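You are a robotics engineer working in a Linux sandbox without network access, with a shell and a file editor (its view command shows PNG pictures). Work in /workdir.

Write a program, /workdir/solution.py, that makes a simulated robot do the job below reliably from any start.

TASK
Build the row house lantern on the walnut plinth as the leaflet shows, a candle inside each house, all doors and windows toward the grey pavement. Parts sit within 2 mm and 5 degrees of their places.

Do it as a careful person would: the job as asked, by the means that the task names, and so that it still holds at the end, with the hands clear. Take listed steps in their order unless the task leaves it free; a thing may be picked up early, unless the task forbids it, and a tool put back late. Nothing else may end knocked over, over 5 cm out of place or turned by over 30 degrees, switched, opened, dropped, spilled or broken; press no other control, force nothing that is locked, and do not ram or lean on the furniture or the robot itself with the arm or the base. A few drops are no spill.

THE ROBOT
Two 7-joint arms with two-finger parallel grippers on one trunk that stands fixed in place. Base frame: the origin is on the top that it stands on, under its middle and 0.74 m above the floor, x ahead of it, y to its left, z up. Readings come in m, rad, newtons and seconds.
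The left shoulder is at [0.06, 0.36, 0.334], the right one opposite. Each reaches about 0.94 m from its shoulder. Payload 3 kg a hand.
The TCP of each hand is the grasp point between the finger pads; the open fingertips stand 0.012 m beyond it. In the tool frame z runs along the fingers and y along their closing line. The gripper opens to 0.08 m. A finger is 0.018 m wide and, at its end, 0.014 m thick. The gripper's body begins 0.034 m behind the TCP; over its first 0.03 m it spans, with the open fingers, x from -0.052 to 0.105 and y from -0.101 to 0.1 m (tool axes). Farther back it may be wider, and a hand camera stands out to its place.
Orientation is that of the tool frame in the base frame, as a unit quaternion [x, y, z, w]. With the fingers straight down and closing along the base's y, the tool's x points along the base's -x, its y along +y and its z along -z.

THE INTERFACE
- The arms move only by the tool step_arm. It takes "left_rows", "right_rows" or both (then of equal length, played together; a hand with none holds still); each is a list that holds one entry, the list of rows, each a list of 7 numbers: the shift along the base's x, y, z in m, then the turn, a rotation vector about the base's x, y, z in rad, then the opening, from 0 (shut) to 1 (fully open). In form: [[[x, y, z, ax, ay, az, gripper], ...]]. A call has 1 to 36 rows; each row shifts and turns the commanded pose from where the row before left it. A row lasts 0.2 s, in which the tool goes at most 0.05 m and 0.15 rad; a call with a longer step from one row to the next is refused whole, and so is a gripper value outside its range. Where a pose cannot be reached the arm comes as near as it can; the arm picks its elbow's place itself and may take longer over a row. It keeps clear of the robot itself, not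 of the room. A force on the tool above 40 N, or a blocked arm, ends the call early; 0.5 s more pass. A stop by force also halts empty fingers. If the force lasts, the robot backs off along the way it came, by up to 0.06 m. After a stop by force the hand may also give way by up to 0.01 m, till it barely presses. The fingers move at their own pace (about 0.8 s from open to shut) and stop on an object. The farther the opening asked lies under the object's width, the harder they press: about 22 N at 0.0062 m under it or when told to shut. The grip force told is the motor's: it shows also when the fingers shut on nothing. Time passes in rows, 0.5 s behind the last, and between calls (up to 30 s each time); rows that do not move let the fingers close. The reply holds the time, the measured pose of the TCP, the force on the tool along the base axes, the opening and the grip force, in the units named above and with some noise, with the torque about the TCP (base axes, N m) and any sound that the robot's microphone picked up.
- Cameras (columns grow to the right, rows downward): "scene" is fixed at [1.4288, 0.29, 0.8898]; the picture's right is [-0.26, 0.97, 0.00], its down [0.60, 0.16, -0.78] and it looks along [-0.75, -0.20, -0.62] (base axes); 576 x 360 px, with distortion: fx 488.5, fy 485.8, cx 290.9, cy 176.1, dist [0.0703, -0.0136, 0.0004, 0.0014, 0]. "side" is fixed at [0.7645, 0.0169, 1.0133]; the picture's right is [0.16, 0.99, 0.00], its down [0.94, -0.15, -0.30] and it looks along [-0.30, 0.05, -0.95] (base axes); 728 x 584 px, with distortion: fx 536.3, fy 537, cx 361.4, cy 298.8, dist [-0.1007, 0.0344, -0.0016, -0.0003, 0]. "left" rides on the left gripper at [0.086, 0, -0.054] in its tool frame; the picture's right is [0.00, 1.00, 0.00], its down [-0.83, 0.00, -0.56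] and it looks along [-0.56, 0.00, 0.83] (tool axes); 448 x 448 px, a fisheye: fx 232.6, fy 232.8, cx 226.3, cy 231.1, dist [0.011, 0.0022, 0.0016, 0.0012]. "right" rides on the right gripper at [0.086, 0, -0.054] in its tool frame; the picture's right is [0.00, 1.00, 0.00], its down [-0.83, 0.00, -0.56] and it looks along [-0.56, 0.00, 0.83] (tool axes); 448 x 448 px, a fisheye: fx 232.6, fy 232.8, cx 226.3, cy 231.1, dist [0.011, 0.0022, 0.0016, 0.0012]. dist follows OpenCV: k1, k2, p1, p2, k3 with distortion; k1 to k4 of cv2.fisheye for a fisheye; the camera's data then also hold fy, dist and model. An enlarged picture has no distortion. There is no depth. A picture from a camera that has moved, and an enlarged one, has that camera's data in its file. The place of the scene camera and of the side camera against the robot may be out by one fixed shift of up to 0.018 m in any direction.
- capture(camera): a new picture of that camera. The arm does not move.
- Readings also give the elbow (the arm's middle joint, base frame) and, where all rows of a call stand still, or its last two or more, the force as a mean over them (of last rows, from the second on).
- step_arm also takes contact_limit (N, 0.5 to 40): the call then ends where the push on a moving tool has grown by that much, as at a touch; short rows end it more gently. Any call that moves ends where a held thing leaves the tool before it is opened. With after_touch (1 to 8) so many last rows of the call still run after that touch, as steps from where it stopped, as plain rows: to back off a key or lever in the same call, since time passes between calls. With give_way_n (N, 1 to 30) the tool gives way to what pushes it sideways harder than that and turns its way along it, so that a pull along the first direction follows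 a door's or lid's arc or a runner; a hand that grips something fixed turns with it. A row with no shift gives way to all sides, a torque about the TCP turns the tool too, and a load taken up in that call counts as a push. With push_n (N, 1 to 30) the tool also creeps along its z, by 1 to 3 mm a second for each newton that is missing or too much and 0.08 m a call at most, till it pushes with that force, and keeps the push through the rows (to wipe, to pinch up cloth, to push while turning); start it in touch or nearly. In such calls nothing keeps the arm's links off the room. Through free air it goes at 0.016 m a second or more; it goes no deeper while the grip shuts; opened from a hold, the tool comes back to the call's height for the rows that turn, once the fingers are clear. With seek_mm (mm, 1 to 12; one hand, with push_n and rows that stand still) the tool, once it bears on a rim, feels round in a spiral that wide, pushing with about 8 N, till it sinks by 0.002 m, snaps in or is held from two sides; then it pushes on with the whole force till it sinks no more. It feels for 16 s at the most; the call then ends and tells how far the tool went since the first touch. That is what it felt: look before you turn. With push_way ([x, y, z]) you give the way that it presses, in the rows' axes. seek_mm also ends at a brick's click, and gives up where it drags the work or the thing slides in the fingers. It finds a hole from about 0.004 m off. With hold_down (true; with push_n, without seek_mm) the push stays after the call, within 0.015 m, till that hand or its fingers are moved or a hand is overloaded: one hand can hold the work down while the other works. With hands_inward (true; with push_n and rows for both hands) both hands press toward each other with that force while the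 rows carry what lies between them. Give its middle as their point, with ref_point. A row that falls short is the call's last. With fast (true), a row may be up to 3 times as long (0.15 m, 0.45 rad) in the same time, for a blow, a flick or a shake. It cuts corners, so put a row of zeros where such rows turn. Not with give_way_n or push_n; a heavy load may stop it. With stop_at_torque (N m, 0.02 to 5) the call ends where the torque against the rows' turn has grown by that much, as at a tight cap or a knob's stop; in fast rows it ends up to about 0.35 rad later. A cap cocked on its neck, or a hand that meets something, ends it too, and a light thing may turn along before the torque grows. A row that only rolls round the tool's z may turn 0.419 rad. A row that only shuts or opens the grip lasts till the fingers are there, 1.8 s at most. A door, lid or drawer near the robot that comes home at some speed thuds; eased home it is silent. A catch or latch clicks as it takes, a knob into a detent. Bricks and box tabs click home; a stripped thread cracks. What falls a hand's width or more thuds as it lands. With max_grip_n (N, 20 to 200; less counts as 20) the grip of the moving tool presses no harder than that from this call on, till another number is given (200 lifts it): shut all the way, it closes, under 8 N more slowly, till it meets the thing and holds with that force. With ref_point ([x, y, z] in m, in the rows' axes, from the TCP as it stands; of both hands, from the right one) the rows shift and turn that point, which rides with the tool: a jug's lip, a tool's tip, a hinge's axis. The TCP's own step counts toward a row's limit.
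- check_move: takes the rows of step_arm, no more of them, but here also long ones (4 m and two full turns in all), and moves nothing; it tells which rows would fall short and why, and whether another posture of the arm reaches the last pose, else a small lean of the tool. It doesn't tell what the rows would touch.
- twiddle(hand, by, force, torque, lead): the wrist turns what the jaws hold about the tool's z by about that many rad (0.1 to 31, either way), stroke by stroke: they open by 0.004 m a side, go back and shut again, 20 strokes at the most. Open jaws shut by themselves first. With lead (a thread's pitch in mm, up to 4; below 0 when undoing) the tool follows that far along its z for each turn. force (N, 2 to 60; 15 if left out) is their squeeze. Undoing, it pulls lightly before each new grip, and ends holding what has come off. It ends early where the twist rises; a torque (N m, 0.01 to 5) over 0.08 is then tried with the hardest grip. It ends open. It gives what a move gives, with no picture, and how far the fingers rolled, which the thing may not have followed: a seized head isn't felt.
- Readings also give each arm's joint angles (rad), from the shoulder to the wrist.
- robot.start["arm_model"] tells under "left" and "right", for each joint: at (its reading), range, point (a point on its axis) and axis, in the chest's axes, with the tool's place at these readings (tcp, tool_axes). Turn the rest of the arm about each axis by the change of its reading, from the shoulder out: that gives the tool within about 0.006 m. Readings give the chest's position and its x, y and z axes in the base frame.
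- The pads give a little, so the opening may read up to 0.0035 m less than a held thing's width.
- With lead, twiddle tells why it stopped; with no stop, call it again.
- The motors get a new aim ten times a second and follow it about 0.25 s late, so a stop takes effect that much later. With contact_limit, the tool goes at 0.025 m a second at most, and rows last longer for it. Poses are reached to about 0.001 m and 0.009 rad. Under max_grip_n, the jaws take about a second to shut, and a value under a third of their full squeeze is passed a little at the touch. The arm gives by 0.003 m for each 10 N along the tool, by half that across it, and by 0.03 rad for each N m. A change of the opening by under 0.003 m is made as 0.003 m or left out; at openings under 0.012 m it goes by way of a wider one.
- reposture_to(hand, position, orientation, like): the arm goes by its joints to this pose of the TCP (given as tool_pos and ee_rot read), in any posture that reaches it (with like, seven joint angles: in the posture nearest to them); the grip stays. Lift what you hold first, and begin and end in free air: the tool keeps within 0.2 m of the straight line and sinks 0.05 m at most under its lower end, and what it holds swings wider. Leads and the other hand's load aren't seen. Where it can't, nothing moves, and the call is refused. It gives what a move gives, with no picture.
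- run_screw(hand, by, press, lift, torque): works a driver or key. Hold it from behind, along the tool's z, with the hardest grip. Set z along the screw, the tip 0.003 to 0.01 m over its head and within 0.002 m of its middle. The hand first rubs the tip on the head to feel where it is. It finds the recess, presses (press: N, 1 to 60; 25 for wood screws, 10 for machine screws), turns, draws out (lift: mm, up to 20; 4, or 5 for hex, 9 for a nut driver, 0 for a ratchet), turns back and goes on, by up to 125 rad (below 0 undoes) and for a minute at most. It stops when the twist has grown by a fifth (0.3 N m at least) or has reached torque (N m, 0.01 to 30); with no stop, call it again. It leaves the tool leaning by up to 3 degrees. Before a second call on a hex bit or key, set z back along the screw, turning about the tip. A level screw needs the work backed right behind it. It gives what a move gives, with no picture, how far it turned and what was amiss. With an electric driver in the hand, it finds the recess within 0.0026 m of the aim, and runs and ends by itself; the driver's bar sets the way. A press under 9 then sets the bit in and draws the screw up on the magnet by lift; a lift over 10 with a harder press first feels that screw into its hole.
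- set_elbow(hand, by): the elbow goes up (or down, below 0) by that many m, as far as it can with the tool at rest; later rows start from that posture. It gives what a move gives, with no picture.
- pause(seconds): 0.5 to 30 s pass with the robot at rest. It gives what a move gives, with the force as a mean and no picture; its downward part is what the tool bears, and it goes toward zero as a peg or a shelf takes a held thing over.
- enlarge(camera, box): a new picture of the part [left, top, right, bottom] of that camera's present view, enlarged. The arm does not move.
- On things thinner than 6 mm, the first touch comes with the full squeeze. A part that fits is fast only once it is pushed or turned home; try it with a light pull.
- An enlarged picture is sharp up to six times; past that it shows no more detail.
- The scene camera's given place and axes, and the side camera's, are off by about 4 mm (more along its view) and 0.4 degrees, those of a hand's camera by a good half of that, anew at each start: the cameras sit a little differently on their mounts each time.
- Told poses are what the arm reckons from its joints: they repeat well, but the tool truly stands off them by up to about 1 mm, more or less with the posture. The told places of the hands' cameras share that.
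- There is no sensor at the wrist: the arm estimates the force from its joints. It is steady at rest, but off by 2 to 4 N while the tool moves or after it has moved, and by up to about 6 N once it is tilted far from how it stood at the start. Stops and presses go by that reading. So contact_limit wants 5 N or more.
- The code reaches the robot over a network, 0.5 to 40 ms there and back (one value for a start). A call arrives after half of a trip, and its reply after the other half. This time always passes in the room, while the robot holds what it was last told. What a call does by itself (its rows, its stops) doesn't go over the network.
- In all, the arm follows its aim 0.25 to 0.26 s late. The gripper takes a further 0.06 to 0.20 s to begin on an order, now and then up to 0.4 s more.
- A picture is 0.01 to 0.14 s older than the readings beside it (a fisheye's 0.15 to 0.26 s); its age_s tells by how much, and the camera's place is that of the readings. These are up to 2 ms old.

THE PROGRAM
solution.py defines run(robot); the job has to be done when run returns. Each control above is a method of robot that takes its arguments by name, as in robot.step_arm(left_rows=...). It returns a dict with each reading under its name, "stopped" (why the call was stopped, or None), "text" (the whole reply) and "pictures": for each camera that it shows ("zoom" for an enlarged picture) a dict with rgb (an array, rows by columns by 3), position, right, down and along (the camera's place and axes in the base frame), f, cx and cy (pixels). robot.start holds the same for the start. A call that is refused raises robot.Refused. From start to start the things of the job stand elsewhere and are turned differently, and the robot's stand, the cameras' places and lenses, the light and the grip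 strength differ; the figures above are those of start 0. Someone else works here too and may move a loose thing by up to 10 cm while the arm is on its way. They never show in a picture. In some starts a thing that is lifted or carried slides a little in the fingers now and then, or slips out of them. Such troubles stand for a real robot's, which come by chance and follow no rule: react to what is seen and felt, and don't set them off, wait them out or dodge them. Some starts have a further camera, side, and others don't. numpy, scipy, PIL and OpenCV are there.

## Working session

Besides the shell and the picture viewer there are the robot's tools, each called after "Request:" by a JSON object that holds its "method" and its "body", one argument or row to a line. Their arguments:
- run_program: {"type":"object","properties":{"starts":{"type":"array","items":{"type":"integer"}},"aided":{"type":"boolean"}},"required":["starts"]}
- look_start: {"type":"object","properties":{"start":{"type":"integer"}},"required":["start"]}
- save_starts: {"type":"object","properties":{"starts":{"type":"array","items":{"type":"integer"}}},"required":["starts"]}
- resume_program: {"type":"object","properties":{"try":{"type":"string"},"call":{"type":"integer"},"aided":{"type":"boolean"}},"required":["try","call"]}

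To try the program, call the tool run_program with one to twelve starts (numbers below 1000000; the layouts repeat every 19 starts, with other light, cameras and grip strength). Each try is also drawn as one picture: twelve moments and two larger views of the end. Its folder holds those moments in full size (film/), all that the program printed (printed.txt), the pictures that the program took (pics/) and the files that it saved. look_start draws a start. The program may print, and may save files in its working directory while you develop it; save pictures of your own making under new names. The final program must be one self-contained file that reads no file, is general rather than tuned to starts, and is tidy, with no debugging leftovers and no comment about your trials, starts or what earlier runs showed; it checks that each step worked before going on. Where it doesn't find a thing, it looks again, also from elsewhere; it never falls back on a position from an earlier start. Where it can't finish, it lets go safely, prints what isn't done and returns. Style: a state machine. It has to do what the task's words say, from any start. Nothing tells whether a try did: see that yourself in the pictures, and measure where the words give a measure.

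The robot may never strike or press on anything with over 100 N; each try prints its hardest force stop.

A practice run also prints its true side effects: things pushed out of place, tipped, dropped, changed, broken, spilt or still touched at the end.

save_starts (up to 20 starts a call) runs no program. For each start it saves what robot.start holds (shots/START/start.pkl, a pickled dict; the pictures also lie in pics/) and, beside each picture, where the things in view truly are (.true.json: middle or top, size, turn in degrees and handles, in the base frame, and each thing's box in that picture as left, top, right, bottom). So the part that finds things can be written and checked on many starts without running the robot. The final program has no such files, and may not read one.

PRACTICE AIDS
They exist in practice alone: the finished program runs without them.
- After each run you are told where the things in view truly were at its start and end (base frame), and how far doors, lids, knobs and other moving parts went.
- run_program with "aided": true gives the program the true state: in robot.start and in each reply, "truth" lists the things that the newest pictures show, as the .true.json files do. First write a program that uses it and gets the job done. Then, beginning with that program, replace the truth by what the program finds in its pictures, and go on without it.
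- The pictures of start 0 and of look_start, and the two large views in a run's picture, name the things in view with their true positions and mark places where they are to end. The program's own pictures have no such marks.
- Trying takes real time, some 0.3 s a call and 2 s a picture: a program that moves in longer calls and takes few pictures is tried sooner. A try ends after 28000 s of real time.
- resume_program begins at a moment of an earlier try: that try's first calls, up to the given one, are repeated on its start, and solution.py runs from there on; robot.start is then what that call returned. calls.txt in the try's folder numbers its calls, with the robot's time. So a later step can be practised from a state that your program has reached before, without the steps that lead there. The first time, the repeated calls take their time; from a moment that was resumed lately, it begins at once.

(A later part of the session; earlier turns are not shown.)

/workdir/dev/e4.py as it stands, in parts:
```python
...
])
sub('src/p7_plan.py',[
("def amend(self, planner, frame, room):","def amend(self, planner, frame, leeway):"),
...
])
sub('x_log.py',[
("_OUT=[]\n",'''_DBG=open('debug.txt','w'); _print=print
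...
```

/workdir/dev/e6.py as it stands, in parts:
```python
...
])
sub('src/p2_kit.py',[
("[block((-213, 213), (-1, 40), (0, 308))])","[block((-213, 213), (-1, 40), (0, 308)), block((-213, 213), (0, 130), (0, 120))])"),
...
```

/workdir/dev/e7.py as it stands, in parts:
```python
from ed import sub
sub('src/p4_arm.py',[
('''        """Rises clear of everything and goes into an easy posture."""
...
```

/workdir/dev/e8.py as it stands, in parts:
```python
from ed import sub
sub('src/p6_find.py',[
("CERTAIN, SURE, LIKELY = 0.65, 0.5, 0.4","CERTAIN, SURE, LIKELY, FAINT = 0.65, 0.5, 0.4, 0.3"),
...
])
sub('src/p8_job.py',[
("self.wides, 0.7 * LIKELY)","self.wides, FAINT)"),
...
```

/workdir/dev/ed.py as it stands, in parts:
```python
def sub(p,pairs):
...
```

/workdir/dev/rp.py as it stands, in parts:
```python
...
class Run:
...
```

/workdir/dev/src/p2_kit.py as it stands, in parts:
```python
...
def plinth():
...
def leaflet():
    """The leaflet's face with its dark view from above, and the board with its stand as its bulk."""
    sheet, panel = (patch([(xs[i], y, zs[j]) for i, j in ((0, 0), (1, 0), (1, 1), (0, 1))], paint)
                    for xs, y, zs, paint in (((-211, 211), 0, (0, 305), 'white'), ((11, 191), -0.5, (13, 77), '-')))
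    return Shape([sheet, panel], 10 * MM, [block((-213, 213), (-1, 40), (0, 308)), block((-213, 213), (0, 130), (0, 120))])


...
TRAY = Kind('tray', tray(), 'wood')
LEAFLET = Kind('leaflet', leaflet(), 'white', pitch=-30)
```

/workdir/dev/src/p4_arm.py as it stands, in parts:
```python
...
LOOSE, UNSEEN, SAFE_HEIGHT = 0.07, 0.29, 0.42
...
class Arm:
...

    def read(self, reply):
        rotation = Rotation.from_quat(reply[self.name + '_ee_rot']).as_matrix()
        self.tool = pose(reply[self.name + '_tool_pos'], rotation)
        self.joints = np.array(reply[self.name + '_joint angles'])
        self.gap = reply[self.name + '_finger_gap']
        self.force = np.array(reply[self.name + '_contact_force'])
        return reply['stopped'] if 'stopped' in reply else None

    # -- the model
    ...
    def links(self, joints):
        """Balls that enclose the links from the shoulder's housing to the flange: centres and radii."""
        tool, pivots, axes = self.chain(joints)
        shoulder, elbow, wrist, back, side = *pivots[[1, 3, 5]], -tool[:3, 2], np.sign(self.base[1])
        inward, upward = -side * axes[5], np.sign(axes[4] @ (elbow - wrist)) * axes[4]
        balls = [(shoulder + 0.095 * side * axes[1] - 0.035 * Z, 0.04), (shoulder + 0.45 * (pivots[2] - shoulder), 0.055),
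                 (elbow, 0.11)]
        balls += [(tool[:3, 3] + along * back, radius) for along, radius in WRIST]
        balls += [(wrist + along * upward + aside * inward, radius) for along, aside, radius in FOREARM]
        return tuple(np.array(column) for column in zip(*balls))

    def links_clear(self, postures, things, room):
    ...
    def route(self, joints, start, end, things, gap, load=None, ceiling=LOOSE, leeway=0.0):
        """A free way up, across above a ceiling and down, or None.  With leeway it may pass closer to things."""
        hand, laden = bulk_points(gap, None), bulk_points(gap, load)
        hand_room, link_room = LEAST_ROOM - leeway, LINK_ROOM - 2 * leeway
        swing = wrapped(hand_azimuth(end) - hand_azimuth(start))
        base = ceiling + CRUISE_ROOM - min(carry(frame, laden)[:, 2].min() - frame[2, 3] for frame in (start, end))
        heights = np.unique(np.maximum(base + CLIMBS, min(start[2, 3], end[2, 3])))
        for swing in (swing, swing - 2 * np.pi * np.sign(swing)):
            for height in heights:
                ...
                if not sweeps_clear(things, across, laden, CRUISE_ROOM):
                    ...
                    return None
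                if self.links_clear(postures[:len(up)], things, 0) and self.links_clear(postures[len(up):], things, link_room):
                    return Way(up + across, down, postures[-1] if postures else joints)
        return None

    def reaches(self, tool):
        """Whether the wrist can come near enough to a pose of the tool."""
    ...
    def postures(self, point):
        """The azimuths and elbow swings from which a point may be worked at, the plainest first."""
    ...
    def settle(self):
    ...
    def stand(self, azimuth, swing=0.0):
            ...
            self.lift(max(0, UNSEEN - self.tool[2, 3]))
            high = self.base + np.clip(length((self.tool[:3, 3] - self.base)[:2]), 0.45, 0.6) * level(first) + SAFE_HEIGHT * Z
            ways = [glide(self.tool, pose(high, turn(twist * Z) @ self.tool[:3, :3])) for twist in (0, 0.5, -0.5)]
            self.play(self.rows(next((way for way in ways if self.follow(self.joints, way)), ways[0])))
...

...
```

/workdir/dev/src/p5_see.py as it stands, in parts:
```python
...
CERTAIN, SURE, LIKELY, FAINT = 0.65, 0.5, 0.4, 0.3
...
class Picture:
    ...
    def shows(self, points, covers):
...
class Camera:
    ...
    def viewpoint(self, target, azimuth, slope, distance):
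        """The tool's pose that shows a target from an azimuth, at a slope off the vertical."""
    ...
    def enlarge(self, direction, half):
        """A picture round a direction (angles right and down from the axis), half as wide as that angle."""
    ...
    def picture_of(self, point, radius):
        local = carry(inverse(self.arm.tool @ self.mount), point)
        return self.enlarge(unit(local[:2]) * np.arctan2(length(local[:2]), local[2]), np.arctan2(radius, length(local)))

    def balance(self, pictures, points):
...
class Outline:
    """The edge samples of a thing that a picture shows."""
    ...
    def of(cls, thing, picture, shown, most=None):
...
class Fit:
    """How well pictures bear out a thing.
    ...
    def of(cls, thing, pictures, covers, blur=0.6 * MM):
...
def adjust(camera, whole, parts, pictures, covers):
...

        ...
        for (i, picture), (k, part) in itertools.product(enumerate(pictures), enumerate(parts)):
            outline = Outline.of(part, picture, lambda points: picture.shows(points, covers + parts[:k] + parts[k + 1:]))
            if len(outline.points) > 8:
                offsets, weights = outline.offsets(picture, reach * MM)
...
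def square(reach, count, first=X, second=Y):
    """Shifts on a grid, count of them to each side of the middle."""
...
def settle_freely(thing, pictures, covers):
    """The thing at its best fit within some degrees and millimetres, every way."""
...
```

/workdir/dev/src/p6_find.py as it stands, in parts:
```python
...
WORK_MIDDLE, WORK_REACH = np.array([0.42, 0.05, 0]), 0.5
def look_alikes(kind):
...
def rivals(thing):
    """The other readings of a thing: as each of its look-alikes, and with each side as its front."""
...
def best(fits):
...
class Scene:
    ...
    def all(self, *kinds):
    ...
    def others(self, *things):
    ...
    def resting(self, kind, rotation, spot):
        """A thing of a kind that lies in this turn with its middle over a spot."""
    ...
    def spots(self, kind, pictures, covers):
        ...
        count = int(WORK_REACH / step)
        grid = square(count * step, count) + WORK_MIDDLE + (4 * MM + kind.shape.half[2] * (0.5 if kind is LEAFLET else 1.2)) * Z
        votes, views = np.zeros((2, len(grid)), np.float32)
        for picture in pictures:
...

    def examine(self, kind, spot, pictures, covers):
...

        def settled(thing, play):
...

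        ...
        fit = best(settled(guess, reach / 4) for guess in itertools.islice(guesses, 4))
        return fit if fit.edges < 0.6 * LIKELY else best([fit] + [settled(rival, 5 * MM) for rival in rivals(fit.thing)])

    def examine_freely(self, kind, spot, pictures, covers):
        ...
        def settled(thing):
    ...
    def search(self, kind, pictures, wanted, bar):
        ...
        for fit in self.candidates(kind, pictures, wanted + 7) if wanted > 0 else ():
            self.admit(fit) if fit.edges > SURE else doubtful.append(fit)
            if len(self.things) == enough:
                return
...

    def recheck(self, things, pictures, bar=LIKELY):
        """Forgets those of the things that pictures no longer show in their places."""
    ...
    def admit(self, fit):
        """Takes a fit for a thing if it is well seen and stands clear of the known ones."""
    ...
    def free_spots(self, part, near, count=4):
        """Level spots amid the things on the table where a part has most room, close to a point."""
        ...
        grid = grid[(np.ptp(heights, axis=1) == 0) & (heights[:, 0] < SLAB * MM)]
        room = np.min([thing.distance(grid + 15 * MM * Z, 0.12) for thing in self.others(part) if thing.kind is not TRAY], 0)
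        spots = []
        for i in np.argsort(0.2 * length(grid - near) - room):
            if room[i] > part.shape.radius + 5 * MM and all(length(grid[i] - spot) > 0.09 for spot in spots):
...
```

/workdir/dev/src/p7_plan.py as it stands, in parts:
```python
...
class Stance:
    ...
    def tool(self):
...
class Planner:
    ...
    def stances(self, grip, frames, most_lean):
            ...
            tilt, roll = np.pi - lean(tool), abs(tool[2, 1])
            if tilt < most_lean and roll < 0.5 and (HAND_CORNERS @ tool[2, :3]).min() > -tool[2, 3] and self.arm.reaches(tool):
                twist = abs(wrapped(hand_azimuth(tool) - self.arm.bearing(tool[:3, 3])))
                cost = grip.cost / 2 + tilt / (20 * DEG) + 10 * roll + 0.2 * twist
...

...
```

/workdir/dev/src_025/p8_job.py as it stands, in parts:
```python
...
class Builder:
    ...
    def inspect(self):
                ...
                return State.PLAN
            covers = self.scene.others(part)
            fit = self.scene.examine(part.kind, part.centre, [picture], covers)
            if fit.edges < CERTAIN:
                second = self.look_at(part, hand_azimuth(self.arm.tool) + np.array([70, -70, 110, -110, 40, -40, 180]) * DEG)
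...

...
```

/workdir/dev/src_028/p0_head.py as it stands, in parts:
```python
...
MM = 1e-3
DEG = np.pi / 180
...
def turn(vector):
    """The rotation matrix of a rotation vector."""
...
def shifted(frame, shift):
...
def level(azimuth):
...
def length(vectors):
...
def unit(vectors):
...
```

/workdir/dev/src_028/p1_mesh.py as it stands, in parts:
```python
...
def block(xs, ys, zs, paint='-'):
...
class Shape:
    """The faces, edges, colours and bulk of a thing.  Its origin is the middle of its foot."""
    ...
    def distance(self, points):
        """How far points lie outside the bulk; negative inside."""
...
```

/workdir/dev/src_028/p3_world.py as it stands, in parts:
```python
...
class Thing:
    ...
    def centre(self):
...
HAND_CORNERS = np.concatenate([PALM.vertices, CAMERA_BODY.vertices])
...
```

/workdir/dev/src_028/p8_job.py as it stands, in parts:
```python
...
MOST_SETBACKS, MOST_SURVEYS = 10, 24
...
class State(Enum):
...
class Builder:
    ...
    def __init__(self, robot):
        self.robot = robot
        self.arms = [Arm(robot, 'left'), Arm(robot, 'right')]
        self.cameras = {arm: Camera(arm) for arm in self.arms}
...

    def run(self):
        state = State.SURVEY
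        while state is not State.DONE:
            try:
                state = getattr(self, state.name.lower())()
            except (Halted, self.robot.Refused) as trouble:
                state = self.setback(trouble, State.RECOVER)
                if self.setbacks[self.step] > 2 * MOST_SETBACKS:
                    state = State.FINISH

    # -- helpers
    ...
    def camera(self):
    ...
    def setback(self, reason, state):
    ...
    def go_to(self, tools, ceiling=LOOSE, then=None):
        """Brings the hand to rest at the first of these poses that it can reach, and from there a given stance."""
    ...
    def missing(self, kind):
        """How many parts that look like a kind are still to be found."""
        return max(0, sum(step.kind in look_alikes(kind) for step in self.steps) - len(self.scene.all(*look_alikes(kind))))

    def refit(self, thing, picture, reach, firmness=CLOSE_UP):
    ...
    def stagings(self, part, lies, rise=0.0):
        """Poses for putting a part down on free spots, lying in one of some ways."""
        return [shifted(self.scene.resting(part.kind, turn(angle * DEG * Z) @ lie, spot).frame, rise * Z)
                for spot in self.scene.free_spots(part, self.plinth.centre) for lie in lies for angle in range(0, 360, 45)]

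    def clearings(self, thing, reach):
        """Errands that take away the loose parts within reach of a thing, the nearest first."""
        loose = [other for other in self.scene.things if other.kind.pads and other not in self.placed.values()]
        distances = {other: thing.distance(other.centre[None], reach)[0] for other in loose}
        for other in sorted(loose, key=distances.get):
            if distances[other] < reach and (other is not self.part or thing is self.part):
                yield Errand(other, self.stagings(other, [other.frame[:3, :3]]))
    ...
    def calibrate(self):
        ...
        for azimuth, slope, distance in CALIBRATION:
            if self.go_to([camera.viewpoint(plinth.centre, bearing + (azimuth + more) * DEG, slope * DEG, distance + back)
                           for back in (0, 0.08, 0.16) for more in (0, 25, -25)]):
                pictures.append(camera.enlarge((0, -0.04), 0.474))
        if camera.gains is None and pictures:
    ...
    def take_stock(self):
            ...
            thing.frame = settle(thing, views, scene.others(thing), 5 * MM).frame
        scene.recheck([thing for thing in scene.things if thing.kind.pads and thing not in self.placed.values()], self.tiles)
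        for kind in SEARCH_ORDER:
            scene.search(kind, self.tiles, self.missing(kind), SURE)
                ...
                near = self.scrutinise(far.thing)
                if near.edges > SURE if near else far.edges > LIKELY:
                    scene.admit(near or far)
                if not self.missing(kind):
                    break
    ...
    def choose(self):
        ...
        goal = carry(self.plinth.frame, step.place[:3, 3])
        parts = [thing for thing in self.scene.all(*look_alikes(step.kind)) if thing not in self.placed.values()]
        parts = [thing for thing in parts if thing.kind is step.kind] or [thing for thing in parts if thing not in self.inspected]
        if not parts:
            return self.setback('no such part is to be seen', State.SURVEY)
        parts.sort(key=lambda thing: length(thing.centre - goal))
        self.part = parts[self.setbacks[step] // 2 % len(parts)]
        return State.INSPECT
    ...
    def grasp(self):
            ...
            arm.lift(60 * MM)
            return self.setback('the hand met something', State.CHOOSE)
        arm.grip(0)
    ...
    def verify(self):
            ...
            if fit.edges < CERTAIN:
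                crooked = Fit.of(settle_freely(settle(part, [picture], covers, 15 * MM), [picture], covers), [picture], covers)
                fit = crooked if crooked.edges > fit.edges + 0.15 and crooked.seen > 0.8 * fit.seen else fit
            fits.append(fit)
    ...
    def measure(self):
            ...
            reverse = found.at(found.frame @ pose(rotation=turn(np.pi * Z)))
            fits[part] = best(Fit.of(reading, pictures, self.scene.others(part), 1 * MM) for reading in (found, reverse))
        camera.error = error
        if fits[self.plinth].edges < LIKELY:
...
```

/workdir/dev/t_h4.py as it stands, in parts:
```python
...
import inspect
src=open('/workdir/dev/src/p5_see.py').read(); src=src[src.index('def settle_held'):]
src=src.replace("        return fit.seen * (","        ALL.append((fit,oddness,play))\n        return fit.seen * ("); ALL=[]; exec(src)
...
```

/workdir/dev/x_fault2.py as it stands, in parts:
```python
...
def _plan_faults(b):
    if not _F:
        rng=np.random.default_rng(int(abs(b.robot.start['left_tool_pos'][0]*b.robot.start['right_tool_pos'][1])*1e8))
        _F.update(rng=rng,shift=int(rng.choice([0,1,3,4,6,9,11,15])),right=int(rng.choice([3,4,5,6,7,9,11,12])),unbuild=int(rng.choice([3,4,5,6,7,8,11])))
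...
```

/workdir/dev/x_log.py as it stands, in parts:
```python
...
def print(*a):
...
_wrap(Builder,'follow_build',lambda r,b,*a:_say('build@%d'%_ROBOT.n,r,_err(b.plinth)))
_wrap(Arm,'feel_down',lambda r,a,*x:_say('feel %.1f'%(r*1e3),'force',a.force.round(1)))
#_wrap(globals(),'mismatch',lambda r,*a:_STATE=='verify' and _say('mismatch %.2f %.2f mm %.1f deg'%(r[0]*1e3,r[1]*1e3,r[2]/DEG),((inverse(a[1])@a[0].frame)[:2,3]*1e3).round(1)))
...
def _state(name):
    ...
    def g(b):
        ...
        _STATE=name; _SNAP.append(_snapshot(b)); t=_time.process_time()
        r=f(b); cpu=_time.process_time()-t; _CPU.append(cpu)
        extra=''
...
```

```bash
cd /workdir/dev; python3 - <<'E'
from ed import sub
sub('src/p2_kit.py',[("""    return Shape([sheet, panel], 10 * MM, [block((-213, 213), (-1, 40), (0, 308)), block((-213, 213), (0, 130), (0, 120))])""",
"""    board, stand = block((-213, 213), (-1, 40), (0, 308)), block((-213, 213), (0, 130), (0, 120))
    return Shape([sheet, panel], 10 * MM, [board, stand])""")])
sub('src/p4_arm.py',[
("""        self.force = np.array(reply[self.name + '_contact_force'])
        return reply['stopped'] if 'stopped' in reply else None
""","""        return reply.get('stopped')
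"""),
("""    def read(self, reply):
""",'''    def read(self, reply):
        """Takes the readings of a reply; returns why its call was stopped, or None."""
'''),
("""        balls = [(shoulder + 0.095 * side * axes[1] - 0.035 * Z, 0.04), (shoulder + 0.45 * (pivots[2] - shoulder), 0.055),
                 (elbow, 0.11)]
""","""        balls = [(shoulder + 0.095 * side * axes[1] - 0.035 * Z, 0.04),
                 (shoulder + 0.45 * (pivots[2] - shoulder), 0.055), (elbow, 0.11)]
"""),
("""                if self.links_clear(postures[:len(up)], things, 0) and self.links_clear(postures[len(up):], things, link_room):
""","""                rising, onward = postures[:len(up)], postures[len(up):]
                if self.links_clear(rising, things, 0) and self.links_clear(onward, things, link_room):
"""),
("""            high = self.base + np.clip(length((self.tool[:3, 3] - self.base)[:2]), 0.45, 0.6) * level(first) + SAFE_HEIGHT * Z
""","""            radius = np.clip(length((self.tool[:3, 3] - self.base)[:2]), 0.45, 0.6)
            high = self.base + radius * level(first) + SAFE_HEIGHT * Z
"""),
])
sub('src/p5_see.py',[
("""        return self.enlarge(unit(local[:2]) * np.arctan2(length(local[:2]), local[2]), np.arctan2(radius, length(local)))
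""","""        direction = unit(local[:2]) * np.arctan2(length(local[:2]), local[2])
        return self.enlarge(direction, np.arctan2(radius, length(local)))
"""),
("""            outline = Outline.of(part, picture, lambda points: picture.shows(points, covers + parts[:k] + parts[k + 1:]))
""","""            others = covers + parts[:k] + parts[k + 1:]
            outline = Outline.of(part, picture, lambda points: picture.shows(points, others))
"""),
])
sub('src/p6_find.py',[
("""        grid = square(count * step, count) + WORK_MIDDLE + (4 * MM + kind.shape.half[2] * (0.5 if kind is LEAFLET else 1.2)) * Z
""","""        height = 4 * MM + kind.shape.half[2] * (0.5 if kind is LEAFLET else 1.2)
        grid = square(count * step, count) + WORK_MIDDLE + height * Z
"""),
("""        return fit if fit.edges < 0.6 * LIKELY else best([fit] + [settled(rival, 5 * MM) for rival in rivals(fit.thing)])
""","""        if fit.edges < 0.6 * LIKELY:
            return fit
        return best([fit] + [settled(rival, 5 * MM) for rival in rivals(fit.thing)])
"""),
("""        room = np.min([thing.distance(grid + 15 * MM * Z, 0.12) for thing in self.others(part) if thing.kind is not TRAY], 0)
        spots = []
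""","""        solids = [thing for thing in self.others(part) if thing.kind is not TRAY]
        room, spots = np.min([thing.distance(grid + 15 * MM * Z, 0.12) for thing in solids], 0), []
"""),
("""            self.admit(fit) if fit.edges > SURE else doubtful.append(fit)
""","""            if fit.edges > SURE:
                self.admit(fit)
            else:
                doubtful.append(fit)
"""),
])
sub('src/p7_plan.py',[
("""            if tilt < most_lean and roll < 0.5 and (HAND_CORNERS @ tool[2, :3]).min() > -tool[2, 3] and self.arm.reaches(tool):
""","""            if tilt > most_lean or roll > 0.5 or (HAND_CORNERS @ tool[2, :3]).min() < -tool[2, 3]:
                continue
            if self.arm.reaches(tool):
"""),
])
sub('src/p8_job.py',[
("""        state = State.SURVEY
        while state is not State.DONE:
            try:
                state = getattr(self, state.name.lower())()
            except (Halted, self.robot.Refused) as trouble:
                state = self.setback(trouble, State.RECOVER)
                if self.setbacks[self.step] > 2 * MOST_SETBACKS:
                    state = State.FINISH
""","""        state = State.SURVEY
        while state is not State.DONE:
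            if self.setbacks[self.step] > 2 * MOST_SETBACKS:
                state = State.FINISH
            try:
                state = getattr(self, state.name.lower())()
            except self.troubles as trouble:
                state = self.setback(trouble, State.RECOVER)
"""),
("""        self.robot = robot
        self.arms""","""        self.troubles = Halted, robot.Refused, ValueError, cv2.error
        self.arms"""),
("        except (Halted, self.robot.Refused) as trouble:\n","        except self.troubles as trouble:\n"),
("""        return max(0, sum(step.kind in look_alikes(kind) for step in self.steps) - len(self.scene.all(*look_alikes(kind))))
""","""        kinds = look_alikes(kind)
        return max(0, sum(step.kind in kinds for step in self.steps) - len(self.scene.all(*kinds)))

    def loose_parts(self):
        return [thing for thing in self.scene.things if thing.kind.pads and thing not in self.placed.values()]
"""),
("""        return [shifted(self.scene.resting(part.kind, turn(angle * DEG * Z) @ lie, spot).frame, rise * Z)
                for spot in self.scene.free_spots(part, self.plinth.centre) for lie in lies for angle in range(0, 360, 45)]
""","""        spots = self.scene.free_spots(part, self.plinth.centre)
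        return [shifted(self.scene.resting(part.kind, turn(angle * DEG * Z) @ lie, spot).frame, rise * Z)
                for spot in spots for lie in lies for angle in range(0, 360, 45)]
"""),
("""        loose = [other for other in self.scene.things if other.kind.pads and other not in self.placed.values()]
        distances = {other: thing.distance(other.centre[None], reach)[0] for other in loose}
        for other in sorted(loose, key=distances.get):
""","""        distances = {other: thing.distance(other.centre[None], reach)[0] for other in self.loose_parts()}
        for other in sorted(distances, key=distances.get):
"""),
("""            if self.go_to([camera.viewpoint(plinth.centre, bearing + (azimuth + more) * DEG, slope * DEG, distance + back)
                           for back in (0, 0.08, 0.16) for more in (0, 25, -25)]):
""","""            side = bearing + azimuth * DEG
            if self.go_to([camera.viewpoint(plinth.centre, side + more * DEG, slope * DEG, distance + back)
                           for back in (0, 0.08, 0.16) for more in (0, 25, -25)]):
"""),
("""        scene.recheck([thing for thing in scene.things if thing.kind.pads and thing not in self.placed.values()], self.tiles)
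""","""        scene.recheck(self.loose_parts(), self.tiles)
"""),
("""                if near.edges > SURE if near else far.edges > LIKELY:
                    scene.admit(near or far)
""","""                fit, bar = (near, SURE) if near else (far, LIKELY)
                if fit.edges > bar:
                    scene.admit(fit)
"""),
("""        parts = [thing for thing in self.scene.all(*look_alikes(step.kind)) if thing not in self.placed.values()]
        parts = [thing for thing in parts if thing.kind is step.kind] or [thing for thing in parts if thing not in self.inspected]
        if not parts:
            return self.setback('no such part is to be seen', State.SURVEY)
        parts.sort(key=lambda thing: length(thing.centre - goal))
""","""        alike = [part for part in self.loose_parts() if part.kind in look_alikes(step.kind)]
        unsure = [part for part in alike if part not in self.inspected]
        parts = [part for part in alike if part.kind is step.kind] or unsure
        if not parts:
            return self.setback('no such part is to be seen', State.SURVEY)
        parts.sort(key=lambda part: length(part.centre - goal))
"""),
("return self.setback('the hand met something', State.CHOOSE)","return self.setback('the hand met something', State.SURVEY)"),
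("""                crooked = Fit.of(settle_freely(settle(part, [picture], covers, 15 * MM), [picture], covers), [picture], covers)
""","""                astray = settle(part, [picture], covers, 15 * MM)
                crooked = Fit.of(settle_freely(astray, [picture], covers), [picture], covers)
"""),
("""            fits[part] = best(Fit.of(reading, pictures, self.scene.others(part), 1 * MM) for reading in (found, reverse))
""","""            covers = self.scene.others(part)
            fits[part] = best(Fit.of(reading, pictures, covers, 1 * MM) for reading in (found, reverse))
"""),
])
sub('x_log.py',[("'force',a.force.round(1))","'force',_ROBOT.last.get(a.name+'_contact_force'))"),
("        r=f(b); cpu=","""        try: r=f(b)
        except (ValueError,cv2.error): _tb.print_exc(); raise
        cpu=""")])
E
sed -i "s/b\.robot\.start/b.arms[0].robot.start/g" x_fault.py x_fault2.py; grep -n "self.robot" src/p8_job.py; python3 lint.py; python3 -c "
from rp import *
r=Run('029_start91'); print(type(r.d['start']))"; python3 build.py src/p*.py x_log.py
```

```text
unused ['approach', 'calibrate', 'choose', 'finish', 'grasp', 'inspect', 'measure', 'plan', 'put_back', 'recover', 'release', 'seat', 'survey', 'take_stock', 'transport', 'verify']
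2181 lines; over 120: 0 max 120
<class 'dict'>
```

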